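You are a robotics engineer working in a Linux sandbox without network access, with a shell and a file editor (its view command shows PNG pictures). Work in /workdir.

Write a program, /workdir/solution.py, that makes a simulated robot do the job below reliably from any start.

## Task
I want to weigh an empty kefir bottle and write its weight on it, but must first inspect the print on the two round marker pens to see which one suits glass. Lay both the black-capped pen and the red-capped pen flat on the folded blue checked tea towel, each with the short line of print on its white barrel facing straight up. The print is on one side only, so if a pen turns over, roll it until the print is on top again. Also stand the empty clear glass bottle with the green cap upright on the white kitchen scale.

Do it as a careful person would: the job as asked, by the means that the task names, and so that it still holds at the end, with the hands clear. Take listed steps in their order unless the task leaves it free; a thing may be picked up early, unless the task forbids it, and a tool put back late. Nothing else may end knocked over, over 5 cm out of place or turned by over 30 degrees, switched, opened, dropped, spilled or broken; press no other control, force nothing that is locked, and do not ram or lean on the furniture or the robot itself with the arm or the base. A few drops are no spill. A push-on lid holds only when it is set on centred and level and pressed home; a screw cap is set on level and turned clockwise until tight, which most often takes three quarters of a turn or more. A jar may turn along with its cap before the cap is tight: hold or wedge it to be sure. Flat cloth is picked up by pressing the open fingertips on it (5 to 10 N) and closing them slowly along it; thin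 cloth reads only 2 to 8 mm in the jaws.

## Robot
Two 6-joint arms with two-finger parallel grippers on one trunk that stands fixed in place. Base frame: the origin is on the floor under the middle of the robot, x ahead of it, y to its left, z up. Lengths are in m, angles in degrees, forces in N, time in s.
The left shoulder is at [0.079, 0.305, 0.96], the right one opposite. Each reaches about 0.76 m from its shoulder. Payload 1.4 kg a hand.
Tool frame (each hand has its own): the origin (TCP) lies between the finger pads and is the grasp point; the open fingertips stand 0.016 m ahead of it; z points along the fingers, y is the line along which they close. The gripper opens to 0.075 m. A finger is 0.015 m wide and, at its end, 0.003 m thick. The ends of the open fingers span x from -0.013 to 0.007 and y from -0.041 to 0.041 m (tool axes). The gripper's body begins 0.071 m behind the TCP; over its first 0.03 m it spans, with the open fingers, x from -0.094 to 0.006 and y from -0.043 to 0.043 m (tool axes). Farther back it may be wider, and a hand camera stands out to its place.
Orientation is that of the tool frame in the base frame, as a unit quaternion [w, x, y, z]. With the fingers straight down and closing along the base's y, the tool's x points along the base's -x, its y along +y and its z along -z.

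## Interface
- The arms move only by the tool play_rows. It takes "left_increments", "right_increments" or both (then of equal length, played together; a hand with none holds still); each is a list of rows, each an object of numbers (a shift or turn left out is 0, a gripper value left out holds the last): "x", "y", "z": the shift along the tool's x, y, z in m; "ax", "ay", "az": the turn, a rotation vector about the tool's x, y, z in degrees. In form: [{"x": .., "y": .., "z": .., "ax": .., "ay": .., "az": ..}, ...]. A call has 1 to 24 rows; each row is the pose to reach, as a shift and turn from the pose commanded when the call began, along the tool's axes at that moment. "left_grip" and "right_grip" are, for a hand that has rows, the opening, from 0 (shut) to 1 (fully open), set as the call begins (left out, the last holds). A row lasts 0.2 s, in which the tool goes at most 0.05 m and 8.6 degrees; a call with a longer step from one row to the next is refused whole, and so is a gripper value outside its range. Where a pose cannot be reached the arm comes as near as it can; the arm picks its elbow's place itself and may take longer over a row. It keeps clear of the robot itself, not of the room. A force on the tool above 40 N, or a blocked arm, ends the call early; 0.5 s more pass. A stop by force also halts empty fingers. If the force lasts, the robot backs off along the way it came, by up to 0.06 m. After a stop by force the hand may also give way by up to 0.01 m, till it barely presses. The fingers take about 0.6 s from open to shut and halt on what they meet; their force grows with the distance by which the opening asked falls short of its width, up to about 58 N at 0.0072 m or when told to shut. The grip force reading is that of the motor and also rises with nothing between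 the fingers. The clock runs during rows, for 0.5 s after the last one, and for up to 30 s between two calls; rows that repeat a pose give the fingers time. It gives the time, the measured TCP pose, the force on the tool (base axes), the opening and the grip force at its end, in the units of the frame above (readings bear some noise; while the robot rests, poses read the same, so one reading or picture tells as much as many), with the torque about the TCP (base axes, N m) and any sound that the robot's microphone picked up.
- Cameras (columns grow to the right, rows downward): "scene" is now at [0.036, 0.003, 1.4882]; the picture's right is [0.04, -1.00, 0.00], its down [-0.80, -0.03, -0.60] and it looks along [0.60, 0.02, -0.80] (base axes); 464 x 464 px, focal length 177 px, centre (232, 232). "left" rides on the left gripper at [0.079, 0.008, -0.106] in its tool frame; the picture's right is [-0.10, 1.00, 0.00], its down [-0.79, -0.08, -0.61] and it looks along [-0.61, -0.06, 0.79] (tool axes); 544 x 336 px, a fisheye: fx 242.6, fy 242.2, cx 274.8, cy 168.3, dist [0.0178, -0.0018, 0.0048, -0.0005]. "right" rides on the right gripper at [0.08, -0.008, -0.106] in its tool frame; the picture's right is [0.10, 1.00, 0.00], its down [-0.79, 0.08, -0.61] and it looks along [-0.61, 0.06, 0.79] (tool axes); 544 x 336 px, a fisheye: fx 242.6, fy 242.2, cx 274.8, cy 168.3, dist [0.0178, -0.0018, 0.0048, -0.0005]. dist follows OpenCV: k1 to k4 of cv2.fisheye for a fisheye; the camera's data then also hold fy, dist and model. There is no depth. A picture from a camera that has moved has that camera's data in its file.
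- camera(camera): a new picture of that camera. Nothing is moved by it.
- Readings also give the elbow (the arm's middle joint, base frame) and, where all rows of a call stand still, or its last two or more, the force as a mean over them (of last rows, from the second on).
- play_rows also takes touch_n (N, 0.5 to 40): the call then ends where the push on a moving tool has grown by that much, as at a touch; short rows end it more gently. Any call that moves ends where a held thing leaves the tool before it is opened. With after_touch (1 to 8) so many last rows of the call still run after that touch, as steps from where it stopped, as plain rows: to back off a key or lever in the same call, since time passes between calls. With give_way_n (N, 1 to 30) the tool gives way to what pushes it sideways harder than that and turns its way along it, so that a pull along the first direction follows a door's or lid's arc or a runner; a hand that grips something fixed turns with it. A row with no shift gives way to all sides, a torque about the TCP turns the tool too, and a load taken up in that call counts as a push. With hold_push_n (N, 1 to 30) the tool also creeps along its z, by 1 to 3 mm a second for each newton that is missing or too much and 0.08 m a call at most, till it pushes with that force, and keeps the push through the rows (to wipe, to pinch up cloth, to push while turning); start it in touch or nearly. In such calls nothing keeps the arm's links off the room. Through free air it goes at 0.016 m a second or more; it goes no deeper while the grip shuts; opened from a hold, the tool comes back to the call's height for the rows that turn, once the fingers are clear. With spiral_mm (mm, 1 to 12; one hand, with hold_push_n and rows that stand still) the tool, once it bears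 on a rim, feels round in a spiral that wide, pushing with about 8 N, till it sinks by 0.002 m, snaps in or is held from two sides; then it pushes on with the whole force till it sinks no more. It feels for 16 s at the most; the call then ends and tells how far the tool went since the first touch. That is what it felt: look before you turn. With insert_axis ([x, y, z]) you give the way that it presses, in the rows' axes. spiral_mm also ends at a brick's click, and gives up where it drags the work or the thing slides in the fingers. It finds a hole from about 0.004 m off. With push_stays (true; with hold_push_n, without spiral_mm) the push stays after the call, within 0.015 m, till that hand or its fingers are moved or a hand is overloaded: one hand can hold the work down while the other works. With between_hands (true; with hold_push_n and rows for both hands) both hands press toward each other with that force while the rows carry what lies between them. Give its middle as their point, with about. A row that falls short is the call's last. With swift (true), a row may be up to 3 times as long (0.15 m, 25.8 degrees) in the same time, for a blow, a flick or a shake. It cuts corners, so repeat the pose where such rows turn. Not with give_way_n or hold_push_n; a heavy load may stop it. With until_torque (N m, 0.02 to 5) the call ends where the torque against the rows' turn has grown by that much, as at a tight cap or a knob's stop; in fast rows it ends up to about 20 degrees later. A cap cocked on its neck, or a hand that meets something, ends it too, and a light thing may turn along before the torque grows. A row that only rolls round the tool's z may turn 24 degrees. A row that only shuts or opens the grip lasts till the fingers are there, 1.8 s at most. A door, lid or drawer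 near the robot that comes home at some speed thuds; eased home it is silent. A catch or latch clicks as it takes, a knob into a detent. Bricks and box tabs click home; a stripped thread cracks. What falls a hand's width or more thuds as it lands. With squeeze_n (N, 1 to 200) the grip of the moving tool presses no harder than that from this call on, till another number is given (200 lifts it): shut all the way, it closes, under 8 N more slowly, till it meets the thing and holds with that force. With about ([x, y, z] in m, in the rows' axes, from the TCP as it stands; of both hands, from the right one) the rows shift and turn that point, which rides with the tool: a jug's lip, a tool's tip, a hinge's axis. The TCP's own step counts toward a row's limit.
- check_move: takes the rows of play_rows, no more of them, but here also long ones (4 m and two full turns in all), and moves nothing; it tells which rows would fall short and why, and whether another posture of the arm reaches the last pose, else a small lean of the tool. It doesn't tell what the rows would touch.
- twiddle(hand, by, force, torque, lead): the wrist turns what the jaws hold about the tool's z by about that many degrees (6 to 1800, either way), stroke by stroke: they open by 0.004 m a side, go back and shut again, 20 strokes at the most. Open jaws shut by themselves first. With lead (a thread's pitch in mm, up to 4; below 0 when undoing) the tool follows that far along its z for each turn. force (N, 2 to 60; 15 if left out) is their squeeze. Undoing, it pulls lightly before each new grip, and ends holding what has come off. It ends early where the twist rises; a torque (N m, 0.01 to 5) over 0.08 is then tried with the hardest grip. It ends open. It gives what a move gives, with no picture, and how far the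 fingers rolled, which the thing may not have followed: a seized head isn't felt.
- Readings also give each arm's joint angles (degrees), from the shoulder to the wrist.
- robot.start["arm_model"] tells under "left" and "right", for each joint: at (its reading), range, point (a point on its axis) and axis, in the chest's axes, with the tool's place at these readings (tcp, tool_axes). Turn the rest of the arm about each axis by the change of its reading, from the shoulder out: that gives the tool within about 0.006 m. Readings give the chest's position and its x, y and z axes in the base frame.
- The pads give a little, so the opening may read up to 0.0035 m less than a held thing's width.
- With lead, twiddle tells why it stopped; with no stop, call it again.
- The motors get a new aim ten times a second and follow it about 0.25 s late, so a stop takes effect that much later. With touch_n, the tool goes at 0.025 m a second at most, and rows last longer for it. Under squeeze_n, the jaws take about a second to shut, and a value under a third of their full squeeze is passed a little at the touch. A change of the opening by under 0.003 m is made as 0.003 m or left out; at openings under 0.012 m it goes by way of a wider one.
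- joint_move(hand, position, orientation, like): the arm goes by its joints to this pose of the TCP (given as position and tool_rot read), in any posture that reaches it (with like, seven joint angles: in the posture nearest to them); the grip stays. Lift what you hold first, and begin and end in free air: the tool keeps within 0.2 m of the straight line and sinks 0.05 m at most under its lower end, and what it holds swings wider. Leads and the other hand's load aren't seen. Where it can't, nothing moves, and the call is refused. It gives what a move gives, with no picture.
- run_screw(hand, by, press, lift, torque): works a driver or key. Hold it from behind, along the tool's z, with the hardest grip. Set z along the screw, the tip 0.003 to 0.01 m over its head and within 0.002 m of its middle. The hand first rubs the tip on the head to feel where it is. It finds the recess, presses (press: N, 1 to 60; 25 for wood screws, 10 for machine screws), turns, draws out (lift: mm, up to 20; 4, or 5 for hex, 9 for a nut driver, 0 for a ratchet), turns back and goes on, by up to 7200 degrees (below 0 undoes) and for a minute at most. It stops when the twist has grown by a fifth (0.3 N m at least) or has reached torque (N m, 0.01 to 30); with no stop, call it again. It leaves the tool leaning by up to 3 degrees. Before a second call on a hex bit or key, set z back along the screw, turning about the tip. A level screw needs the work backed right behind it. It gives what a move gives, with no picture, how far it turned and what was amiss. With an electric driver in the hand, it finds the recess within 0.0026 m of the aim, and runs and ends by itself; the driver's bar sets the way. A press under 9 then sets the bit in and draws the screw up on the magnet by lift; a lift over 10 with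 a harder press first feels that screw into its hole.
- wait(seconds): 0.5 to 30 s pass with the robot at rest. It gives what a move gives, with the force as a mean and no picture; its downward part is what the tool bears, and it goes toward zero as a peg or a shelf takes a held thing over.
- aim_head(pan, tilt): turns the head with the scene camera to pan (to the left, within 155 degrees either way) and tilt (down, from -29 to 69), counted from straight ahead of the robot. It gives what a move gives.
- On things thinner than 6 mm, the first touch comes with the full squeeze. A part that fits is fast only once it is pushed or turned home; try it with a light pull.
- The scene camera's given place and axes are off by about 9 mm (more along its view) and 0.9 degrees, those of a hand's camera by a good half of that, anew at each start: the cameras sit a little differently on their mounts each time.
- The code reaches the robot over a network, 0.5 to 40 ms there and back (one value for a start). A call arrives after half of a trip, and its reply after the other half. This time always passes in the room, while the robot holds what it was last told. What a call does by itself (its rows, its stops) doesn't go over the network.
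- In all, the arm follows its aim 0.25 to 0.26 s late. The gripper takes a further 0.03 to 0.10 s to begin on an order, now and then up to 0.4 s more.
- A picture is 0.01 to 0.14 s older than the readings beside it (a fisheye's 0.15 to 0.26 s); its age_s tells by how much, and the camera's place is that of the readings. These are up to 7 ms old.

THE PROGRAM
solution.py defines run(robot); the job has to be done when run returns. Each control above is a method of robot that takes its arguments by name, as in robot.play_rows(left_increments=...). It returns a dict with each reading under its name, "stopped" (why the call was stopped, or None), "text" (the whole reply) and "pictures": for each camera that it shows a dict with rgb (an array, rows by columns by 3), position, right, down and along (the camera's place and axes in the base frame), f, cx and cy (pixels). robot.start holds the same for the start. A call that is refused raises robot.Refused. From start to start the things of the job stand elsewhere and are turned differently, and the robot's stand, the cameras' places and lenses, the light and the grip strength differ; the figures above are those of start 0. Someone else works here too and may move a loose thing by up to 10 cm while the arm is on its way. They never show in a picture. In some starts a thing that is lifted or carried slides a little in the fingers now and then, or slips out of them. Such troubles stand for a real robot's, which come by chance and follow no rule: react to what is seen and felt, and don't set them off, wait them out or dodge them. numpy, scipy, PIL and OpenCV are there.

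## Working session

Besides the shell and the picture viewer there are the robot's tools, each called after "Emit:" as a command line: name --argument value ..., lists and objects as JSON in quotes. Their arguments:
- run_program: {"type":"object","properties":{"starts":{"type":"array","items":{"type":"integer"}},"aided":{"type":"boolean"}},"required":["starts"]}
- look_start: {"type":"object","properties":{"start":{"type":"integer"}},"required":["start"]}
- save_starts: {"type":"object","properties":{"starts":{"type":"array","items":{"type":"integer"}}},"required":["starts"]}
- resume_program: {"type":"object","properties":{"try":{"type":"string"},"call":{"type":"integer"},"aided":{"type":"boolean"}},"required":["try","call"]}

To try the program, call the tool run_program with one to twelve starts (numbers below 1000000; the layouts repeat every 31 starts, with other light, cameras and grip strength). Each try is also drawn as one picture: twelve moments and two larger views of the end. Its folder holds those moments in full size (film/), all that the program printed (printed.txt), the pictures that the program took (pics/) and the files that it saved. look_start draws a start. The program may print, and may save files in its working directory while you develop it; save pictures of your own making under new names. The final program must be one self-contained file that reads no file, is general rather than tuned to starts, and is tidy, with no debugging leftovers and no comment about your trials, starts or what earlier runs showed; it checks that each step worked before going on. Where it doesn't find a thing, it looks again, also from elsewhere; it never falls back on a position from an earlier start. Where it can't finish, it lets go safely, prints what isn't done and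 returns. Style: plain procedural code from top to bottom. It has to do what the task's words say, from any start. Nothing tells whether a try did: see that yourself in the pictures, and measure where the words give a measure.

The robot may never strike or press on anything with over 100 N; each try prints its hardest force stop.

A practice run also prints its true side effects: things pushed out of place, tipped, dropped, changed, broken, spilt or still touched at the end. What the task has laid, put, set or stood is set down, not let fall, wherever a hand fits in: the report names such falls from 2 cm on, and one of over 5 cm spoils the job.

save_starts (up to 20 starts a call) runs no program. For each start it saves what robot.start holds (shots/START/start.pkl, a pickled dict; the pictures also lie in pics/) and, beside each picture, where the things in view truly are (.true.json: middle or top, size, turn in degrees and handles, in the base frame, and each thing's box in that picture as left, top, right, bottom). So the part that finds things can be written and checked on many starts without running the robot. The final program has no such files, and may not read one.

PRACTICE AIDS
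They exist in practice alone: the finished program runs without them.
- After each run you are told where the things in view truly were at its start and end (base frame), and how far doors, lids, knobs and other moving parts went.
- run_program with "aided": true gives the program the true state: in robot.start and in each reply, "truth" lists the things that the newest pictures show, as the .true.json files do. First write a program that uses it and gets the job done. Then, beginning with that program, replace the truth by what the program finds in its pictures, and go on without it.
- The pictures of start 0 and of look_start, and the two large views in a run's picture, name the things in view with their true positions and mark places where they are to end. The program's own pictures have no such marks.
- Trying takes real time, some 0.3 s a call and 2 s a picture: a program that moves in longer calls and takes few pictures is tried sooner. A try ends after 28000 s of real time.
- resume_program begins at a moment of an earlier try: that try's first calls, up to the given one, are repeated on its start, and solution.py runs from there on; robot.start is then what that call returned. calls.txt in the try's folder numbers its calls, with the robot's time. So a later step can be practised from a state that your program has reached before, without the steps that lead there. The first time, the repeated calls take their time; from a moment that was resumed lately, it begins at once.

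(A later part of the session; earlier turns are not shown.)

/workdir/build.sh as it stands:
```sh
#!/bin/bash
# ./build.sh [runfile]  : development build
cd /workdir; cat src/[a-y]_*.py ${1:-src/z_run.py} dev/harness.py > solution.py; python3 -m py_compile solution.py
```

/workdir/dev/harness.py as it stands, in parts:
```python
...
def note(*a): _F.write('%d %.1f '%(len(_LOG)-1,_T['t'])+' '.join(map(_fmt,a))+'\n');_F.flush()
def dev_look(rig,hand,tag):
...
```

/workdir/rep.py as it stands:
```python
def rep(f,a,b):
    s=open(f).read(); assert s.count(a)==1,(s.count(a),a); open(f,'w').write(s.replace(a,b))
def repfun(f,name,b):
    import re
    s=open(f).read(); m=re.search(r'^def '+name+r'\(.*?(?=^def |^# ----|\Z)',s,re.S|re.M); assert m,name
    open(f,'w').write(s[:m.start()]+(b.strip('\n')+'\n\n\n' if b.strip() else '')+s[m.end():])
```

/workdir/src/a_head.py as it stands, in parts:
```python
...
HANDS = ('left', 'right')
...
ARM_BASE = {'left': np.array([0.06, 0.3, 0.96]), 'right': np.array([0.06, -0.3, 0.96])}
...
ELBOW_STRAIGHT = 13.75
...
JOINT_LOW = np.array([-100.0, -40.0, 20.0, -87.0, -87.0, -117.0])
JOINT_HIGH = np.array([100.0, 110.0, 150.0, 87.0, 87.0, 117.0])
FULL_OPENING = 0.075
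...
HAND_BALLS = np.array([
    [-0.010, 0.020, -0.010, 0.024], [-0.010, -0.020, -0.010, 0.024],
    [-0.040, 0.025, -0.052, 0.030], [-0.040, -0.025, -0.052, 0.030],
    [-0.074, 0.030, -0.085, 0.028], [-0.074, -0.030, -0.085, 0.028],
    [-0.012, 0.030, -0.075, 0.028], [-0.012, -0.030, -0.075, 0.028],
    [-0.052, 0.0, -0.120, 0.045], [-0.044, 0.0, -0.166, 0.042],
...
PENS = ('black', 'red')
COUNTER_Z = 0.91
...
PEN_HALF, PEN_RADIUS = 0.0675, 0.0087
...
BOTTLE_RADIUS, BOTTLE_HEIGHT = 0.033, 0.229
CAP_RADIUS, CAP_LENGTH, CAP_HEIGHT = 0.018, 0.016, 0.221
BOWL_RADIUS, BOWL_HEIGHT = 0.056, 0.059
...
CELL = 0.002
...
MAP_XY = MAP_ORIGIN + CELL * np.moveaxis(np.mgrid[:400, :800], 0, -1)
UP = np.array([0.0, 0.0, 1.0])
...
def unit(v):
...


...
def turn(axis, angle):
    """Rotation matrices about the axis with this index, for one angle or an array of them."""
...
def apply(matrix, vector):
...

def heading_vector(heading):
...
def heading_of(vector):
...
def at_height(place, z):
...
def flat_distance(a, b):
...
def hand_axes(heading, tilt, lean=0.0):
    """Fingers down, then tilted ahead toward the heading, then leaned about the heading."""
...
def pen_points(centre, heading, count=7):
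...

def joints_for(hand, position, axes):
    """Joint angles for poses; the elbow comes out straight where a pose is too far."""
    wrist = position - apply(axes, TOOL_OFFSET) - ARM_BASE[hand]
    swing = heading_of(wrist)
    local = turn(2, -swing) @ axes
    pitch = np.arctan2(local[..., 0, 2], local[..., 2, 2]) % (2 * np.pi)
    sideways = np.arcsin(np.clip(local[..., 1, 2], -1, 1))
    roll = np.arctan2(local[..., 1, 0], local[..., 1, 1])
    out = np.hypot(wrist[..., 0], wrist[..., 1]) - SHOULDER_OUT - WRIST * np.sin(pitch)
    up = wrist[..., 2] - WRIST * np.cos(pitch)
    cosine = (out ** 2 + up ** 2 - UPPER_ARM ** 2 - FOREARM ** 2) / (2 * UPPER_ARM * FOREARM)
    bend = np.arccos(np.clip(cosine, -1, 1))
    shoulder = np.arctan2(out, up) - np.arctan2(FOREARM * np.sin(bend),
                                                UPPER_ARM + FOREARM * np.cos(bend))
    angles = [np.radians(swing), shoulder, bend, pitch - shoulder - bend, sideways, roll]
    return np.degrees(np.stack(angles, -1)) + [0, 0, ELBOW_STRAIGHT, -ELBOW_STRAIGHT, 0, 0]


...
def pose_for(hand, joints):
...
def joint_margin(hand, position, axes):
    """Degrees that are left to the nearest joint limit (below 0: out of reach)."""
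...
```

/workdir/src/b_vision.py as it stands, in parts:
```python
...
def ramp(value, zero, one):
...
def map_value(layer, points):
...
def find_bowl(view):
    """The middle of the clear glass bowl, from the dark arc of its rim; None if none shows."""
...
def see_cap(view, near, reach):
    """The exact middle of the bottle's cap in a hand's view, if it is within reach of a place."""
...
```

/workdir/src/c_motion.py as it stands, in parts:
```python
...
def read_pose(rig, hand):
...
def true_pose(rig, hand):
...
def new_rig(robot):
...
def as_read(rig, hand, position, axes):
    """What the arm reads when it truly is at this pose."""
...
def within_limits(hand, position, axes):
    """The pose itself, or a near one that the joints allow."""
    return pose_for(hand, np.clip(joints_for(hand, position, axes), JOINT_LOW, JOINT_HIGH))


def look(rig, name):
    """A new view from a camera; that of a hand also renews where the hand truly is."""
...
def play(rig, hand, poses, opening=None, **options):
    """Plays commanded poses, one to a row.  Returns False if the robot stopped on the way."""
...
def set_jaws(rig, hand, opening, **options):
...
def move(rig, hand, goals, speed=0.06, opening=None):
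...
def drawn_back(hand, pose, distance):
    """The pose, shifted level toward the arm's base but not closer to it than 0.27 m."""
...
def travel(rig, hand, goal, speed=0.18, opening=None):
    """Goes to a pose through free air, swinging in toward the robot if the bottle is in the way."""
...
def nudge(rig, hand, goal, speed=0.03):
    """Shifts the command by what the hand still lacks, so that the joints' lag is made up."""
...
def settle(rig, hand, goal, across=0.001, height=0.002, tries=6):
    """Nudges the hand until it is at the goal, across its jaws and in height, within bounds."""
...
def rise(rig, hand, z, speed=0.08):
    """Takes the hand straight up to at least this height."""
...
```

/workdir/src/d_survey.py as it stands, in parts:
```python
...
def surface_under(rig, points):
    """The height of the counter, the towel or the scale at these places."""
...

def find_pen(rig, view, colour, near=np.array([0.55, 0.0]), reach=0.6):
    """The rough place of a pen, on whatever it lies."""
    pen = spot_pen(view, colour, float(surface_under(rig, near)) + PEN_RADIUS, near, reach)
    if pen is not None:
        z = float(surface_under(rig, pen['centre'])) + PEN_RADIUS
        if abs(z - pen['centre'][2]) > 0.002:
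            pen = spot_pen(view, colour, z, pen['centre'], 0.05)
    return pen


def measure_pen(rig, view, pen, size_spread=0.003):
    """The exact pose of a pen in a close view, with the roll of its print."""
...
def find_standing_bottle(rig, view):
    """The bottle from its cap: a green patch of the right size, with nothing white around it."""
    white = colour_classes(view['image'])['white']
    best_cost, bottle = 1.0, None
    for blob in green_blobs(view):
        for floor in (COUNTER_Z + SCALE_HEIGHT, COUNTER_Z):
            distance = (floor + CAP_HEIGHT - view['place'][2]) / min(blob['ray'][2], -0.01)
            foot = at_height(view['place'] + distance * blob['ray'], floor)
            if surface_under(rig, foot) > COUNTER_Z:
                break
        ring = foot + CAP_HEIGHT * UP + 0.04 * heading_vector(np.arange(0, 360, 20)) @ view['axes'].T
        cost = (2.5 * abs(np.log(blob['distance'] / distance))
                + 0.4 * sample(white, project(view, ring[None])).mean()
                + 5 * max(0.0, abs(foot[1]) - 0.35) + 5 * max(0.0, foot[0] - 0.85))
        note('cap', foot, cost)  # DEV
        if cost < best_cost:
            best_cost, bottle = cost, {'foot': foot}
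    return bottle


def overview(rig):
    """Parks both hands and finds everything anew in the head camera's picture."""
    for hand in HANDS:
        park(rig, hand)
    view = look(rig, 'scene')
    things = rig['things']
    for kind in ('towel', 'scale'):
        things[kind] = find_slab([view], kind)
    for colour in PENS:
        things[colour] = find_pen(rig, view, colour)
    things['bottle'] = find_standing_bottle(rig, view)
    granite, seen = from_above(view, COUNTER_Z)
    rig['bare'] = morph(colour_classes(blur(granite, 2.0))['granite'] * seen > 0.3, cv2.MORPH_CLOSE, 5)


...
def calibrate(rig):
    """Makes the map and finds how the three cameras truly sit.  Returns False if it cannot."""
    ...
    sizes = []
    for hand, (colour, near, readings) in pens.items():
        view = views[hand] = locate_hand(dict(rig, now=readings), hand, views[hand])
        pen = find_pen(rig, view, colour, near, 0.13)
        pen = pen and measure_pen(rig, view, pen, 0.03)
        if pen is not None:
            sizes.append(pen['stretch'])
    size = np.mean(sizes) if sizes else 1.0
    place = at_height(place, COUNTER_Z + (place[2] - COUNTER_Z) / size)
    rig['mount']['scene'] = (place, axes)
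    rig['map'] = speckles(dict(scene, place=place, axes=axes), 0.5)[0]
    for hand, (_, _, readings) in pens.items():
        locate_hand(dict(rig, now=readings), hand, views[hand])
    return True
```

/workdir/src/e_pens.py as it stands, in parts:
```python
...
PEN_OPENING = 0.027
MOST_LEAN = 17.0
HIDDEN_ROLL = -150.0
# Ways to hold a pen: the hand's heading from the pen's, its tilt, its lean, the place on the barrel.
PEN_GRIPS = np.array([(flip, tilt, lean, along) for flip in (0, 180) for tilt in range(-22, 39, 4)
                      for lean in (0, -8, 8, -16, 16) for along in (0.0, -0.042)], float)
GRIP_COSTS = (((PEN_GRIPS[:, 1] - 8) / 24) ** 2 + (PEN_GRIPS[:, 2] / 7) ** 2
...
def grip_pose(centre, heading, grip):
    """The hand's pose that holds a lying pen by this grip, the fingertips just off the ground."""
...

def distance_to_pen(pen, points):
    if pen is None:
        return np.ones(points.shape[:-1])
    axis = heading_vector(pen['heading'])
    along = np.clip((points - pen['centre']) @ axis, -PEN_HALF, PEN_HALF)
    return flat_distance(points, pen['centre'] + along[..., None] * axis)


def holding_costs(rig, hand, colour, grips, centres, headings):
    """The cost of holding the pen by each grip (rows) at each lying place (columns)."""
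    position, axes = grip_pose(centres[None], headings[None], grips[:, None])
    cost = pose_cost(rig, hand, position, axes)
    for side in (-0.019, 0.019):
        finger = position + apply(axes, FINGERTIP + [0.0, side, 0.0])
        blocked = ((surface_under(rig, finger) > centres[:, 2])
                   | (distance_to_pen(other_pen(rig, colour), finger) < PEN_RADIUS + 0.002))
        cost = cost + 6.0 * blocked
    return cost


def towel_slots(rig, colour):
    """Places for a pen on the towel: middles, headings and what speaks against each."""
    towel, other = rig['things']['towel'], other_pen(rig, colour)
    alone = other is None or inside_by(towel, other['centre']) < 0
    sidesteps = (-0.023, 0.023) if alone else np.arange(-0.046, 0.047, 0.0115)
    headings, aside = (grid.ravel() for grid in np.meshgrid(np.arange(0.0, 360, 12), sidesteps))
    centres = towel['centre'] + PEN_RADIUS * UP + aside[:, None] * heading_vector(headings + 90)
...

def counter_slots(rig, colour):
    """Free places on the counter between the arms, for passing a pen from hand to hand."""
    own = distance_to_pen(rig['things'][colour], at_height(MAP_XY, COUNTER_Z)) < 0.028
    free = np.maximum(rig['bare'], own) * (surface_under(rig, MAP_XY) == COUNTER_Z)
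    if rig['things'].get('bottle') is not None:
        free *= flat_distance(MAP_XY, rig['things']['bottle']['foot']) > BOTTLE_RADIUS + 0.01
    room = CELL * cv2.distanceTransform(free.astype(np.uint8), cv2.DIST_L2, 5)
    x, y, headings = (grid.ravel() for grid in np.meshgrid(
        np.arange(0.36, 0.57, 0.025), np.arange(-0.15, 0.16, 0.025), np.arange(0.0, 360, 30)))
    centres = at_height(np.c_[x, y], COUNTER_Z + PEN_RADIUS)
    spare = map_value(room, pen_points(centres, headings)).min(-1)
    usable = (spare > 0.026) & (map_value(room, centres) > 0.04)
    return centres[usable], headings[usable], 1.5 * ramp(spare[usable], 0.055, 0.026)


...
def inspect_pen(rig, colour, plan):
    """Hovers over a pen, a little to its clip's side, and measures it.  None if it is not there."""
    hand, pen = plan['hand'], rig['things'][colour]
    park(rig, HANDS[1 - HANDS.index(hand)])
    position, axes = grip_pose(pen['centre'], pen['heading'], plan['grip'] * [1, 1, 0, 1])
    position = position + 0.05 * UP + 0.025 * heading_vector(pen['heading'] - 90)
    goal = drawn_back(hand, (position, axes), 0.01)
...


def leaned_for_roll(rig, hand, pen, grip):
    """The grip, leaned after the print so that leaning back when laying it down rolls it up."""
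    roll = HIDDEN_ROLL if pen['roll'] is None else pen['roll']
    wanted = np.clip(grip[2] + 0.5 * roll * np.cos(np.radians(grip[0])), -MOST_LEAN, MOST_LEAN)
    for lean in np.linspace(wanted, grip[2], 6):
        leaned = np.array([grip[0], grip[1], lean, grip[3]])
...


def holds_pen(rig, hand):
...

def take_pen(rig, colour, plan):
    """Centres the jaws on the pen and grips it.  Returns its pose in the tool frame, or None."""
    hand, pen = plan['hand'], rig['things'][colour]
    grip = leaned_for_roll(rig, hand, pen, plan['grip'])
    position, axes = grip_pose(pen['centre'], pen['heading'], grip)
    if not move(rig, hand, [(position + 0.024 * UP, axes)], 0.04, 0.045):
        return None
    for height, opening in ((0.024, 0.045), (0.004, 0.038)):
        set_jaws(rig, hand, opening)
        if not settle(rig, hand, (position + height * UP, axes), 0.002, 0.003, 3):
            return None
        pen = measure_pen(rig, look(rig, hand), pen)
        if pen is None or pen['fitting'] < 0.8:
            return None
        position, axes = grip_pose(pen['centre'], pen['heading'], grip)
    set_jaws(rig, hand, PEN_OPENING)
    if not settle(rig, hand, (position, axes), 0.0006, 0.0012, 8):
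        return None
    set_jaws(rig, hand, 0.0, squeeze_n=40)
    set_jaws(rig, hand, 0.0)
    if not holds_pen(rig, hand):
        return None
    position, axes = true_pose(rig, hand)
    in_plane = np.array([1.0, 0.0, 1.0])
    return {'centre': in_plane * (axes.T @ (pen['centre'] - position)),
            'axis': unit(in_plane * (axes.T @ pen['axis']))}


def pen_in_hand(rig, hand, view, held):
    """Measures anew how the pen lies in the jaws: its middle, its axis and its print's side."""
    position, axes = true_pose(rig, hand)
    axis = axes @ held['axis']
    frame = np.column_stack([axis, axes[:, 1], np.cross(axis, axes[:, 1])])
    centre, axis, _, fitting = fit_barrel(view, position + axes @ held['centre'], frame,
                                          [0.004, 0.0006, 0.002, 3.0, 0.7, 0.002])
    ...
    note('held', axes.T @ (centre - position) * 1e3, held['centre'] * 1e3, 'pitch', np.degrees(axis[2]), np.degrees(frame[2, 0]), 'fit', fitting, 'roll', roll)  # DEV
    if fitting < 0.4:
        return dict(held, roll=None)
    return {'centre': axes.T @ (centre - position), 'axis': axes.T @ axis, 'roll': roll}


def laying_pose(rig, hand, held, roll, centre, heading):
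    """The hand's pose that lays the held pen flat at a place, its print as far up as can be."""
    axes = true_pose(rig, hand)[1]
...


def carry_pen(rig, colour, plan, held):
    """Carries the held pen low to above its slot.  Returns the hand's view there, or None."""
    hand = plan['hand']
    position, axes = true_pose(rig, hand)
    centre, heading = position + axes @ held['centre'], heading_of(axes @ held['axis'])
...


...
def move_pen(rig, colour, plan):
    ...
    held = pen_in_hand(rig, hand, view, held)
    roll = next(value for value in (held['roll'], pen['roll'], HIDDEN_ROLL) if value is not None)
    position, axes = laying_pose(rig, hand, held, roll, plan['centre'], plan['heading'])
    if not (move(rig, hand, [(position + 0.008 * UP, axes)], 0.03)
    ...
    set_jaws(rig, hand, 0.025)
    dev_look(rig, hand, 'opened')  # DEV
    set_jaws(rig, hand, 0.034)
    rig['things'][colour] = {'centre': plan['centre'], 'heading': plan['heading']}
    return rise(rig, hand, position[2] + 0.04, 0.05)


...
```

```bash
cd /workdir && cat > e.py <<'EOF'
from rep import *
# kinematics
rep('src/a_head.py','''def joints_for(hand, position, axes):
    """Joint angles for poses; the elbow comes out straight where a pose is too far."""''','''def joints_for(hand, position, axes, elbow_range=(0.0, 200.0)):
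    """Joint angles for poses; the elbow stops at the end of its range if one is too far or near."""''')
rep('src/a_head.py',"    bend = np.arccos(np.clip(cosine, -1, 1))\n","    bend = np.clip(np.arccos(np.clip(cosine, -1, 1)),\n                   *np.radians(np.array(elbow_range) - ELBOW_STRAIGHT))\n")
rep('src/c_motion.py',"    return pose_for(hand, np.clip(joints_for(hand, position, axes), JOINT_LOW, JOINT_HIGH))","    joints = joints_for(hand, position, axes, (JOINT_LOW[2], JOINT_HIGH[2]))\n    return pose_for(hand, np.clip(joints, JOINT_LOW, JOINT_HIGH))")
rep('src/d_survey.py',"    place = at_height(place, COUNTER_Z + (place[2] - COUNTER_Z) / size)\n","    place = place + (place[2] - COUNTER_Z) * (1 / size - 1) * (0.3 * UP + 0.7 * axes[:, 2] / axes[2, 2])\n")
rep('src/d_survey.py',"    things['bottle'] = find_standing_bottle(rig, view)\n","    things['bottle'] = find_standing_bottle(rig, view)\n    bowl = find_bowl(view)\n    things['bowl'] = things.get('bowl') if bowl is None else bowl\n")
rep('src/d_survey.py',"best_cost, bottle = 1.0, None","best_cost, bottle = 0.8, None")
rep('src/d_survey.py',"+ 5 * max(0.0, abs(foot[1]) - 0.35) + 5 * max(0.0, foot[0] - 0.85))","+ 6 * max(0.0, abs(foot[1] - 0.06) - 0.37) + 5 * max(0.0, foot[0] - 0.85))")
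# pens
rep('src/e_pens.py',"HIDDEN_ROLL = -150.0\n","HIDDEN_ROLL = -144.0\n# The barrel rests, and sits in the jaws, on narrow flats that are this many degrees apart.\nFLAT = 18.0\n")
rep('src/e_pens.py',"for lean in (0, -8, 8, -16, 16)","for lean in (0, -4, 4, -16, 16)")
rep('src/e_pens.py',"""    roll = HIDDEN_ROLL if pen['roll'] is None else pen['roll']
    wanted = np.clip(grip[2] + 0.5 * roll * np.cos(np.radians(grip[0])), -MOST_LEAN, MOST_LEAN)
""","""    wanted = np.clip(grip[2] + resting_roll(pen) * np.cos(np.radians(grip[0])), -MOST_LEAN, MOST_LEAN)
""")
rep('src/e_pens.py','def leaned_for_roll(','''def nearest_flat(angle):
    return FLAT * round(angle / FLAT)


def resting_roll(pen):
    return HIDDEN_ROLL if pen['roll'] is None else nearest_flat(pen['roll'])


def jaw_roll(axes, pen_axis):
    """How far the jaws are leaned about the axis of the pen between them."""
    return np.degrees(np.arcsin(axes[2, 1])) * np.sign(np.cross(pen_axis, axes[:, 1])[2])


def leaned_for_roll(''')
repfun('src/e_pens.py','take_pen','''
def take_pen(rig, colour, plan):
    """Centres the jaws on the pen and grips it.  Returns its pose in the tool frame, or None."""
    hand, pen = plan['hand'], rig['things'][colour]
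    roll, grip = resting_roll(pen), leaned_for_roll(rig, hand, pen, plan['grip'])
    position, axes = grip_pose(pen['centre'], pen['heading'], grip)
    if not move(rig, hand, [(position + 0.024 * UP, axes)], 0.04, 0.045):
        return None
    for height, opening, least_fit in ((0.024, 0.045, 0.7), (0.005, 0.038, 0.45)):
        set_jaws(rig, hand, opening)
        if not settle(rig, hand, (position + height * UP, axes), 0.002, 0.003, 3):
            return None
        seen = measure_pen(rig, look(rig, hand), pen)
        if seen is not None and seen['fitting'] > least_fit:
            pen = seen
        elif height > 2 * PEN_RADIUS:
            return None
        position, axes = grip_pose(pen['centre'], pen['heading'], grip)
    set_jaws(rig, hand, PEN_OPENING)
    if not settle(rig, hand, (position, axes), 0.0006, 0.0012, 8):
        return None
    set_jaws(rig, hand, 0.0, squeeze_n=40)
    set_jaws(rig, hand, 0.0)
    if not holds_pen(rig, hand):
        return None
    position, axes = true_pose(rig, hand)
    in_plane = np.array([1.0, 0.0, 1.0])
    return {'centre': in_plane * (axes.T @ (pen['centre'] - position)),
            'axis': unit(in_plane * (axes.T @ pen['axis'])),
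            'roll': nearest_flat(roll - jaw_roll(axes, pen['axis']))}
''')
rep('src/e_pens.py',"""    if fitting < 0.4:
        return dict(held, roll=None)
    return {'centre': axes.T @ (centre - position), 'axis': axes.T @ axis, 'roll': roll}
""","""    if fitting < 0.4:
        return held
    in_jaws = held['roll']
    if roll is not None and abs(in_jaws) < 40:
        in_jaws = nearest_flat(0.25 * in_jaws + 0.75 * (roll - jaw_roll(axes, axis)))
    return {'centre': axes.T @ (centre - position), 'axis': axes.T @ axis, 'roll': in_jaws}
""")
rep('src/e_pens.py',"def laying_pose(rig, hand, held, roll, centre, heading):","def laying_pose(rig, hand, held, centre, heading):")
rep('src/e_pens.py',"    axis = axes @ held['axis']\n    level =","    axis = axes @ held['axis']\n    roll = held['roll'] + jaw_roll(axes, axis)\n    level =")
rep('src/e_pens.py',"""    roll = next(value for value in (held['roll'], pen['roll'], HIDDEN_ROLL) if value is not None)
    position, axes = laying_pose(rig, hand, held, roll, plan""","""    position, axes = laying_pose(rig, hand, held, plan""")
rep('src/e_pens.py',"""    hand, pen = plan['hand'], rig['things'][colour]
    held = take_pen""","""    hand = plan['hand']
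    held = take_pen""")
rep('src/e_pens.py',"""    dev_look(rig, hand, 'opened')  # DEV
    set_jaws(rig, hand, 0.034)
""","""    set_jaws(rig, hand, 0.032)
""")
rep('src/e_pens.py',"    return rise(rig, hand, position[2] + 0.04, 0.05)","""    position, axes = true_pose(rig, hand)
    along_fingers = unit(UP - axes[2, 1] * axes[:, 1])
    return move(rig, hand, [(position + 0.035 * along_fingers, axes)], 0.04)""")
repfun('src/e_pens.py','counter_slots','''
def counter_slots(rig, colour):
    """Free places on the counter between the arms, for passing a pen from hand to hand."""
    room = free_room(rig, colour)
    x, y, headings = (grid.ravel() for grid in np.meshgrid(
        np.arange(0.36, 0.57, 0.025), np.arange(-0.15, 0.16, 0.025), np.arange(0.0, 360, 30)))
    centres = at_height(np.c_[x, y], COUNTER_Z + PEN_RADIUS)
    spare = map_value(room, pen_points(centres, headings)).min(-1)
    usable = (spare > 0.026) & (map_value(room, centres) > 0.04)
    return centres[usable], headings[usable], 1.5 * ramp(spare[usable], 0.055, 0.026)
''')
repfun('src/e_pens.py','distance_to_pen','')
rep('src/d_survey.py','def find_pen(','''def distance_to_pen(pen, points):
    if pen is None:
        return np.ones(points.shape[:-1])
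    axis = heading_vector(pen['heading'])
    along = np.clip((points[..., :2] - pen['centre'][:2]) @ axis[:2], -PEN_HALF, PEN_HALF)
    return flat_distance(points, pen['centre'] + along[..., None] * axis)


def distance_to_bowl(rig, points):
    bowl = rig['things'].get('bowl')
    return np.ones(points.shape[:-1]) if bowl is None else flat_distance(points, bowl) - BOWL_RADIUS


def free_room(rig, moved):
    """For each cell of the map, how far around it the counter is bare but for the moved thing."""
    things = rig['things']
    free = rig['bare'] > 0
    if moved in PENS:
        free |= distance_to_pen(things[moved], MAP_XY) < 0.028
        if things['bottle'] is not None:
            free &= flat_distance(MAP_XY, things['bottle']['foot']) > BOTTLE_RADIUS + 0.01
    free &= (surface_under(rig, MAP_XY) == COUNTER_Z) & (distance_to_bowl(rig, MAP_XY) > 0)
    return CELL * cv2.distanceTransform(free.astype(np.uint8), cv2.DIST_L2, 5)


def find_pen(''')
EOF
python3 e.py
cat > src/f_bottle.py <<'EOF'


# ---------------------------------------------------------------- the bottle

# The height on the bottle of the fingers' lower edge when they hold it by the cap.
NECK_HEIGHT = 0.198
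# Ways to hold the bottle: the hand's tilt, and how far behind the grasp point the neck lies.
BOTTLE_GRIPS = np.array([(tilt, depth) for tilt in (75, 82, 90, 98, 106, 114)
                         for depth in (0.012, 0.007, 0.002, -0.002)])


def neck_pose(hand, foot, grip):
    """The hand's pose that holds the bottle by its cap, reaching straight out from the base."""
    axes = hand_axes(heading_of(foot - ARM_BASE[hand]), grip[0])
    return foot + NECK_HEIGHT * UP - apply(axes, np.array([0.007, 0.0, -grip[1]])), axes


def neck_cost(rig, hand, feet, grip):
    """How awkward it is to hold the bottle at these places and to draw back from them."""
    position, axes = neck_pose(hand, feet, grip)
    camera = position + apply(axes, HAND_BALLS[-1, :3])
    cost = 3.0 * (distance_to_bowl(rig, camera) < 0.06) * ramp(camera[..., 2] - COUNTER_Z, 0.1, 0.085)
    position, axes = as_read(rig, hand, position, axes)
    out = unit(at_height(position - ARM_BASE[hand], 0.0))
    for spare, price in ((0.0, np.inf), (0.005, 1.0), (0.012, 1.0), (0.025, 0.4), (-0.08, 2.0)):
        cost = cost + np.where(joint_margin(hand, position + spare * out, axes) > 0, 0.0, price)
    return cost


def plan_bottle_move(rig):
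    """The best next move of the bottle: onto the scale, or to where the other hand can take it."""
    foot, scale = rig['things']['bottle']['foot'], rig['things']['scale']
    offsets = 0.015 * np.mgrid[-2:3, -2:3, :1].reshape(3, -1).T @ turn(2, scale['heading']).T
    on_pan = scale['pan'] + offsets
    spots = at_height(MAP_XY[::10, ::10].reshape(-1, 2), COUNTER_Z)
    spots = spots[(map_value(free_room(rig, 'bottle'), spots) > BOTTLE_RADIUS + 0.02)
                  & np.all([flat_distance(spots, ARM_BASE[hand]) < 0.7 for hand in HANDS], 0)]
    goals = np.r_[on_pan, spots]
    against = np.r_[(np.linalg.norm(offsets, axis=1) / 0.025) ** 2, 6 + 9 * flat_distance(spots, foot)]
    best = {'cost': np.inf}
    for hand in HANDS:
        for grip in BOTTLE_GRIPS:
            costs = (neck_cost(rig, hand, foot, grip) + neck_cost(rig, hand, goals, grip) + against
                     + ((grip[0] - 90) / 25) ** 2 + ((grip[1] - 0.012) / 0.011) ** 2
                     + flat_distance(goals, ARM_BASE[hand]))
            if costs.min() < best['cost']:
                best = {'cost': costs.min(), 'hand': hand, 'grip': grip, 'goal': goals[costs.argmin()]}
    note('plan bottle', best)  # DEV
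    return best if np.isfinite(best['cost']) else None


def bottle_route(rig, start, goal):
    """A corner by which to carry the bottle past the bowl and the pens, and how high to lift it."""
    corners = (start + goal) / 2 + 0.015 * np.mgrid[-10:5, -10:11, :1].reshape(3, -1).T
    share = np.linspace(0.0, 1.0, 15)[:, None, None]
    points = np.r_[start + share * (corners - start), corners + share * (goal - corners)]
    to_bowl = distance_to_bowl(rig, points) - BOTTLE_RADIUS
    to_pens = np.min([distance_to_pen(rig['things'][pen], points) for pen in PENS], 0) - BOTTLE_RADIUS
    cost = (flat_distance(corners, start) + flat_distance(corners, goal)
            + np.maximum(corners[:, 0] - max(start[0], goal[0]), 0.0) * 10
            + ramp(to_bowl.min(0), 0.035, -0.01) ** 2 + (ramp(to_bowl, 0.035, -0.01) ** 2).mean(0)
            + 0.2 * ramp(to_pens.min(0), 0.025, -0.01) ** 2)
    best = cost.argmin()
    lift = 0.04 if to_pens[:, best].min() > 0.012 else 0.052
    return corners[best], lift if to_bowl[2:, best].min() > 0.003 else BOWL_HEIGHT + 0.02


def holds_bottle(rig, hand):
    return 0.028 < rig['now'][hand + '_opening'] < 0.042


def take_bottle(rig, plan):
    """Closes in on the cap by sight and grips it.  Returns False if it is not where it was."""
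    hand, foot = plan['hand'], rig['things']['bottle']['foot']
    goal, cap = neck_pose(hand, foot, plan['grip']), foot + CAP_HEIGHT * UP
    if not travel(rig, hand, drawn_back(hand, goal, 0.17), 0.15, FULL_OPENING):
        return False
    for back, reach in ((0.17, 0.05), (0.08, 0.025), (0.03, 0.015)):
        if not move(rig, hand, [drawn_back(hand, goal, back)]):
            return False
        seen = see_cap(look(rig, hand), cap, reach)
        if seen is None:
            return False
        shift, twist = rig['error'][hand]
        rig['error'][hand] = (shift + cap - seen, twist)
    if not (move(rig, hand, [goal], 0.04, 0.06) and settle(rig, hand, goal, 0.001, 0.002, 5)):
        return False
    set_jaws(rig, hand, 0.0, squeeze_n=45)
    set_jaws(rig, hand, 0.0)
    note('gripped', rig['now'][hand + '_opening'], rig['now'][hand + '_finger_force'])  # DEV
    return holds_bottle(rig, hand)


def carry_bottle(rig, plan, start):
    """Lifts the held bottle a little and carries it upright to above its goal."""
    hand, grip = plan['hand'], plan['grip']
    corner, lift = bottle_route(rig, start, plan['goal'])
    note('route', start, corner, plan['goal'], lift)  # DEV
    for place, speed in ((start, 0.03), (corner, 0.05), (plan['goal'], 0.05)):
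        goal = neck_pose(hand, at_height(place, COUNTER_Z + lift), grip)
        if not (nudge(rig, hand, goal, speed) and settle(rig, hand, goal, 0.006, 0.004, 2)):
            return False
        dev_look(rig, hand, 'carry')  # DEV
    return holds_bottle(rig, hand)


def set_bottle_down(rig, hand, lowest):
    """Lowers the held bottle in small steps until the hand no longer follows."""
    for _ in range(25):
        position, axes = rig['aim'][hand]
        if not play(rig, hand, [(position - step * UP, axes) for step in (0.002, 0.004)]):
            break
        lag = read_pose(rig, hand)[0][2] - rig['aim'][hand][0][2]
        note('lower', (true_pose(rig, hand)[0][2] - lowest) * 1e3, 'lag', lag * 1e3, np.array(rig['now'][hand + '_wrist_force']))  # DEV
        if lag > 0.012 or rig['aim'][hand][0][2] + rig['error'][hand][0][2] < lowest - 0.02:
            break


def leave_bottle(rig, hand):
    """Opens the jaws gently and draws the hand back from the cap."""
    for opening in (0.042, FULL_OPENING):
        set_jaws(rig, hand, max(opening, rig['now'][hand + '_opening']))
    position, axes = drawn_back(hand, true_pose(rig, hand), 0.09)
    move(rig, hand, [(position + 0.02 * UP, axes)])


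def move_bottle(rig, plan):
    hand = plan['hand']
    if take_bottle(rig, plan):
        carry_bottle(rig, plan, rig['things']['bottle']['foot'])
        if holds_bottle(rig, hand):
            set_bottle_down(rig, hand, neck_pose(hand, plan['goal'], plan['grip'])[0][2])
            dev_look(rig, hand, 'down')  # DEV
    leave_bottle(rig, hand)


def bottle_is_on_scale(rig):
    bottle, scale = rig['things']['bottle'], rig['things']['scale']
    return bottle is not None and scale is not None and flat_distance(bottle['foot'], scale['pan']) < 0.04


def stand_bottle(rig):
    """Moves the bottle until the head camera shows it upright on the scale's pan."""
    things = rig['things']
    for _ in range(6):
        overview(rig)
        if bottle_is_on_scale(rig) or things['bottle'] is None or things['scale'] is None:
            break
        plan = plan_bottle_move(rig)
        if plan is None:
            break
        move_bottle(rig, plan)
    return bottle_is_on_scale(rig)
EOF
cat > dev/only_bottle.py <<'EOF'


def run(robot):
    rig = new_rig(robot)
    calibrate(rig)
    print(stand_bottle(rig))
EOF
./build.sh dev/only_bottle.py
```

```text
(no output)
```

Emit:
run_program --starts '[17,24,8]' --aided true

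```text
start 17: the program ran to its end; ended at 168 s after 95 calls; force stops 0; side effects: none; picture: runs/009_start17/film.png
truly, at the start (base frame, m): marker pen middle [0.468, -0.34, 0.919], turned -50.0 degrees; folded tea towel middle [0.446, -0.103, 0.918], turned -111.0 degrees; marker pen middle [0.535, 0.092, 0.919], turned -169.0 degrees; glass bottle middle [0.726, 0.058, 1.023], turned -27.0 degrees; kitchen scale pan top [0.538, 0.22, 0.928], turned -90.0 degrees; kitchen scale tare button middle [0.434, 0.165, 0.929], slid to -0.0 (shut 0.0, open 0.002); kitchen scale middle [0.52, 0.22, 0.919], turned -90.0 degrees; top left unit drawer middle [0.577, 0.45, 0.786], slid to 0.0 (shut 0.0, open 0.475); dial middle [0.66, 0.54, 0.958], turned to 0.0 degrees (shut 0.0, open 355.0); kitchen timer middle [0.66, 0.54, 0.927], turned -80.0 degrees
truly, at the end (base frame, m): marker pen middle [0.468, -0.34, 0.919], turned -50.0 degrees; folded tea towel middle [0.446, -0.103, 0.918], turned -111.0 degrees; marker pen middle [0.528, 0.101, 0.918], turned -163.0 degrees; glass bottle middle [0.548, 0.217, 1.041], turned -15.0 degrees; kitchen scale pan top [0.538, 0.22, 0.928], turned -90.0 degrees; wooden spoon middle [0.42, -0.85, 0.918], turned -90.0 degrees; dial middle [0.66, 0.54, 0.958], turned to 0.0 degrees (shut 0.0, open 355.0); top left unit drawer middle [0.577, 0.45, 0.786], slid to 0.0 (shut 0.0, open 0.475); kitchen scale middle [0.52, 0.22, 0.919], turned -90.0 degrees; kitchen timer middle [0.66, 0.54, 0.927], turned -80.0 degrees; green bottle cap middle [0.548, 0.217, 1.149], turned -15.0 degrees
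truly, parts that move: kitchen scale tare button slides from 0 (shut) to 2 (open) mm: -0 at the start, -0 to -0 on the way, -0 at the end; top left unit drawer slides from 0 (shut) to 475 (open) mm: 0 at the start, 0 to 0 on the way, 0 at the end; dial turns from 0 (shut) to 355 (open) degrees: 0 at the start, 0 to 0 on the way, 0 at the end; kettle switch turns from 0 (shut) to 14 (open) degrees: 0 at the start, 0 to 0 on the way, 0 at the end
True

start 24: the program ran to its end; ended at 184 s after 93 calls; force stops 0; side effects: none; picture: runs/009_start24/film.png
truly, at the start (base frame, m): marker pen middle [0.555, -0.246, 0.919], turned -111.0 degrees; folded tea towel middle [0.49, -0.04, 0.918], turned 160.0 degrees; marker pen middle [0.522, 0.114, 0.919], turned -7.0 degrees; glass bottle middle [0.749, -0.001, 1.023], turned -176.0 degrees; kitchen scale pan top [0.588, 0.27, 0.928], turned -90.0 degrees; kitchen scale tare button middle [0.484, 0.215, 0.929], slid to -0.0 (shut 0.0, open 0.002); kitchen scale middle [0.57, 0.27, 0.919], turned -90.0 degrees; top left unit drawer middle [0.627, 0.5, 0.786], slid to 0.0 (shut 0.0, open 0.475); right middle cupboard door middle [0.429, -0.399, 0.515], turned to 0.0 degrees (shut 0.0, open 108.0)
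truly, at the end (base frame, m): folded tea towel middle [0.49, -0.04, 0.918], turned 160.0 degrees; marker pen middle [0.522, 0.114, 0.919], turned -7.0 degrees; glass bottle middle [0.749, -0.001, 1.023], turned -176.0 degrees; kitchen scale pan top [0.588, 0.27, 0.928], turned -90.0 degrees; green bottle cap middle [0.749, -0.001, 1.131], turned -176.0 degrees; white plastic strainer middle [0.94, -0.097, 0.996], turned -120.0 degrees; small glass bowl middle [0.78, 0.22, 0.939], turned -90.0 degrees; kitchen scale middle [0.57, 0.27, 0.919], turned -90.0 degrees; glass measuring jug middle [0.983, -0.055, 0.958], turned -19.0 degrees; muslin jar cover middle [0.78, -0.39, 0.91], its own corners [[0.685, -0.328, 0.91], [0.718, -0.485, 0.91], [0.875, -0.452, 0.91], [0.842, -0.295, 0.91]], 100% lying open; top left unit drawer middle [0.627, 0.5, 0.786], slid to 0.0 (shut 0.0, open 0.475)
truly, parts that move: kitchen scale tare button slides from 0 (shut) to 2 (open) mm: -0 at the start, -0 to -0 on the way, -0 at the end; top left unit drawer slides from 0 (shut) to 475 (open) mm: 0 at the start, 0 to 0 on the way, 0 at the end; right middle cupboard door turns from 0 (shut) to 108 (open) degrees: 0 at the start, 0 to 0 on the way, 0 at the end; dial turns from 0 (shut) to 355 (open) degrees: 0 at the start, 0 to 0 on the way, 0 at the end
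False

start 8: the program ran to its end; ended at 175 s after 85 calls; force stops 0; side effects: none; picture: runs/009_start8/film.png
truly, at the start (base frame, m): marker pen middle [0.529, -0.387, 0.919], turned 115.0 degrees; folded tea towel middle [0.548, -0.185, 0.918], turned -54.0 degrees; marker pen middle [0.531, 0.004, 0.919], turned -11.0 degrees; glass bottle middle [0.752, -0.066, 1.023], turned 84.0 degrees; kitchen scale pan top [0.588, 0.17, 0.928], turned -90.0 degrees; kitchen scale tare button middle [0.484, 0.115, 0.929], slid to -0.0 (shut 0.0, open 0.002); kitchen scale middle [0.57, 0.17, 0.919], turned -90.0 degrees; top left unit drawer middle [0.627, 0.4, 0.786], slid to 0.0 (shut 0.0, open 0.475); right middle cupboard door middle [0.429, -0.499, 0.515], turned to 0.0 degrees (shut 0.0, open 108.0); wooden spoon middle [0.47, -0.9, 0.918], turned -90.0 degrees; second left unit drawer middle [0.627, 0.4, 0.641], slid to 0.0 (shut 0.0, open 0.475); kitchen timer middle [0.71, 0.49, 0.927], turned -80.0 degrees
truly, at the end (base frame, m): marker pen middle [0.529, -0.387, 0.919], turned 115.0 degrees; folded tea towel middle [0.548, -0.185, 0.918], turned -54.0 degrees; marker pen middle [0.531, 0.004, 0.919], turned -11.0 degrees; glass bottle middle [0.752, -0.066, 1.023], turned 84.0 degrees; kitchen scale pan top [0.588, 0.17, 0.928], turned -90.0 degrees; green bottle cap middle [0.752, -0.066, 1.131], turned 83.0 degrees; small glass bowl middle [0.78, 0.12, 0.939], turned -90.0 degrees; kitchen scale tare button middle [0.484, 0.115, 0.929], slid to -0.0 (shut 0.0, open 0.002); white plastic strainer middle [0.94, -0.197, 0.996], turned -120.0 degrees; kitchen scale middle [0.57, 0.17, 0.919], turned -90.0 degrees;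 cotton string middle [0.842, -0.324, 0.911]; glass measuring jug middle [0.983, -0.155, 0.958], turned -19.0 degrees
truly, parts that move: kitchen scale tare button slides from 0 (shut) to 2 (open) mm: -0 at the start, -0 to -0 on the way, -0 at the end; top left unit drawer slides from 0 (shut) to 475 (open) mm: 0 at the start, 0 to 0 on the way, 0 at the end; right middle cupboard door turns from 0 (shut) to 108 (open) degrees: 0 at the start, 0 to 0 on the way, 0 at the end; second left unit drawer slides from 0 (shut) to 475 (open) mm: 0 at the start, 0 to 0 on the way, 0 at the end; dial turns from 0 (shut) to 355 (open) degrees: 0 at the start, 0 to 0 on the way, 0 at the end
False
```

```bash
cd /workdir && cat > nb.sh <<'EOF'
#!/bin/bash
sed -n '/plan bottle/,$p' runs/$1/notes.txt | grep -E "$2" | sed -E -e 's/(pen|tow)\[[^]]*\] y-?[0-9]+ t[0-9]+ ?//g' -e 's/0\.0000/0/g' -e 's/([ [-])0\./\1./g' -e 's/,//g'| cut -c1-${3:-130}
EOF
chmod +x nb.sh; for s in 17 24 8; do echo == $s; ./nb.sh 009_start$s "plan|CAM [lr]|see cap|gripped|route|lower|STOP" | sed -E 's/shift \[[^]]*\]//' | head -32; done
```

```text
== 17
13 26.8 plan bottle cost=0.5926 hand=left grip=[98 .012] goal=[.544 .222 .928]
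16 40.1 CAM left bot[.726 .058 1.023] y-27 t0
16 40.1 see cap [.737 .05728 1.122]  from near [11.09 -2.554 -8.925] .975
18 43.4 CAM left bot[.726 .058 1.023] y-27 t0
18 43.4 see cap [.7263 .06138 1.131]  from near [.3014 1.547 -.04215] 1
20 45.6 CAM left bot[.726 .058 1.023] y-27 t0
25 55.2 plan bottle cost=0.7993 hand=left grip=[98 .0070] goal=[.544 .222 .928]
28 64.7 CAM left bot[.726 .058 1.023] y-27 t0
28 64.7 see cap [.7249 .05842 1.131]  from near [-1.04 -1.417 -.3302] .95
30 67.7 CAM left bot[.726 .058 1.023] y-27 t0
30 67.7 see cap [.7279 .05851 1.132]  from near [1.954 -1.329 .9954] 1
32 69.8 CAM left bot[.726 .058 1.023] y-27 t0
37 79.4 plan bottle cost=0.7993 hand=left grip=[98 .0070] goal=[.544 .222 .928]
40 89.0 CAM left bot[.726 .058 1.023] y-27 t0
40 89.0 see cap [.7238 .06187 1.13]  from near [-2.146 2.033 -.844] 1
42 91.9 CAM left bot[.726 .058 1.023] y-27 t0
42 91.9 see cap [.727 .06136 1.131]  from near [1.054 1.526 -.0357] .975
44 94.0 CAM left bot[.726 .058 1.023] y-27 t0
49 103.7 plan bottle cost=0.7993 hand=left grip=[98 .0070] goal=[.544 .222 .928]
52 113.3 CAM left bot[.726 .058 1.023] y-27 t0
52 113.3 see cap [.7283 .05625 1.133]  from near [2.364 -3.59 1.953] 1
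54 116.5 CAM left bot[.726 .058 1.023] y-27 t0
54 116.5 see cap [.7238 .05933 1.129]  from near [-2.114 -.5087 -1.769] 1
56 118.6 CAM left bot[.726 .058 1.023] y-27 t0
56 118.6 see cap [.7248 .0599 1.131]  from near [-1.146 .06287 -.186] 1
61 124.7 gripped .0354 40.6
61 124.7 route [.7259 .05984 .91] [.68 .05092 .919] [.544 .222 .928] .052
65 130.5 CAM left bot[.721 .059 1.025] y-27 t5
69 134.6 CAM left bot[.671 .051 1.028] y-29 t5
74 143.8 CAM left bot[.537 .218 1.046] y-16 t4
75 144.9 lower 4.519 lag -37.48 [2.3 -.2 -1]
76 145.8 lower .9186 lag -37.08 [2.7 -.1 -.9]
== 24
15 32.2 plan bottle cost=2.059 hand=left grip=[114 .0070] goal=[.59 .272 .928]
19 46.2 CAM left bot[.749 -.001 1.023] y-176 t0
19 46.2 see cap [.7639 -.0035 1.119]  from near [18 -7.093 -11.53] .925
21 49.5 CAM left bot[.749 -.001 1.023] y-176 t0
21 49.5 see cap [.7474 .0030 1.131]  from near [1.547 -.5934 .4563] .925
23 51.8 CAM left bot[.749 -.001 1.023] y-176 t0
29 62.4 plan bottle cost=4.472 hand=left grip=[114 -.0020] goal=[.59 .272 .928]
33 72.7 CAM left bot[.749 -.001 1.023] y-176 t0
33 72.7 see cap [.7459 .0034 1.132]  from near [2.172 -.304 1.262] .975
35 75.6 CAM left bot[.749 -.001 1.023] y-176 t0
35 75.6 see cap [.7437 .0049 1.129]  from near [-.05939 1.202 -2.047] 1
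37 77.7 CAM left bot[.749 -.001 1.023] y-176 t0
43 88.3 plan bottle cost=4.472 hand=left grip=[114 -.0020] goal=[.59 .272 .928]
47 99.0 CAM left bot[.749 -.001 1.023] y-176 t0
47 99.0 see cap [.7448 .0011 1.134]  from near [.9283 -2.69 2.682] .9
49 101.9 CAM left bot[.749 -.001 1.023] y-176 t0
49 101.9 see cap [.7414 .0057 1.128]  from near [-2.552 1.908 -2.874] 1
51 104.0 CAM left bot[.749 -.001 1.023] y-176 t0
57 114.6 plan bottle cost=4.472 hand=left grip=[114 -.0020] goal=[.59 .272 .928]
61 125.0 CAM left bot[.749 -.001 1.023] y-176 t0
61 125.0 see cap [.746 .0023 1.133]  from near [2.201 -1.389 2.342] .95
63 128.1 CAM left bot[.749 -.001 1.023] y-176 t0
63 128.1 see cap [.7431 .0044 1.13]  from near [-.7173 .6711 -.8346] 1
65 130.2 CAM left bot[.749 -.001 1.023] y-176 t0
71 140.8 plan bottle cost=4.584 hand=right grip=[106 .0020] goal=[.575 .242 .928]
75 151.4 CAM right bot[.749 -.001 1.023] y-176 t0
75 151.4 see cap [.7506 .0070 1.146]  from near [4.758 3.141 14.87] .925
77 154.5 CAM right bot[.749 -.001 1.023] y-176 t0
77 154.5 see cap [.7374 -.0006 1.126]  from near [-8.447 -4.512 -5.026] .975
79 156.4 CAM right bot[.749 -.001 1.023] y-176 t0
84 166.3 plan bottle cost=4.476 hand=right grip=[114 .0070] goal=[.575 .242 .928]
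88 176.9 CAM right bot[.749 -.001 1.023] y-176 t0
== 8
15 31.4 plan bottle cost=1.1 hand=right grip=[106 .012] goal=[.576 .158 .928]
18 44.5 CAM right bot[.752 -.066 1.023] y84 t0
18 44.5 see cap [.7285 -.06987 1.148]  from near [-5.783 8.396 16.97] .875
20 47.4 CAM right bot[.752 -.066 1.023] y84 t0
20 47.4 see cap [.7323 -.07976 1.128]  from near [-2.001 -1.497 -2.764] 1
22 49.5 CAM right bot[.752 -.066 1.023] y84 t0
27 59.4 plan bottle cost=0.999 hand=right grip=[98 .0070] goal=[.576 .158 .928]
30 68.8 CAM right bot[.752 -.066 1.023] y84 t0
30 68.8 see cap [.7394 -.07642 1.133]  from near [6.725 1.486 2.097] .95
32 72.0 CAM right bot[.752 -.066 1.023] y84 t0
32 72.0 see cap [.7295 -.08135 1.13]  from near [-3.228 -3.445 -.8773] .925
34 73.9 CAM right bot[.752 -.066 1.023] y84 t0
39 83.5 plan bottle cost=1.192 hand=right grip=[98 .012] goal=[.576 .158 .928]
42 93.2 CAM right bot[.752 -.066 1.023] y84 t0
42 93.2 see cap [.7361 -.07444 1.132]  from near [1.626 3.754 1.007] .925
44 96.3 CAM right bot[.752 -.066 1.023] y84 t0
44 96.3 see cap [.7292 -.08097 1.129]  from near [-5.308 -2.781 -2.359] .95
46 98.2 CAM right bot[.752 -.066 1.023] y84 t0
51 107.9 plan bottle cost=0.999 hand=right grip=[98 .0070] goal=[.576 .158 .928]
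54 117.5 CAM right bot[.752 -.066 1.023] y84 t0
54 117.5 see cap [.7388 -.07559 1.133]  from near [6.296 2.232 1.772] .95
56 120.7 CAM right bot[.752 -.066 1.023] y84 t0
56 120.7 see cap [.7299 -.08072 1.131]  from near [-2.62 -2.898 -.3328] .9
58 122.8 CAM right bot[.752 -.066 1.023] y84 t0
63 132.4 plan bottle cost=1.192 hand=right grip=[98 .012] goal=[.576 .158 .928]
66 141.7 CAM right bot[.752 -.066 1.023] y84 t0
66 141.7 see cap [.7373 -.07402 1.133]  from near [2.741 4.039 1.866] .925
68 144.8 CAM right bot[.752 -.066 1.023] y84 t0
68 144.8 see cap [.7264 -.08186 1.127]  from near [-8.166 -3.795 -4.362] .975
70 146.7 CAM right bot[.752 -.066 1.023] y84 t0
75 156.3 plan bottle cost=0.999 hand=right grip=[98 .0070] goal=[.576 .158 .928]
78 165.4 CAM right bot[.752 -.066 1.023] y84 t0
```

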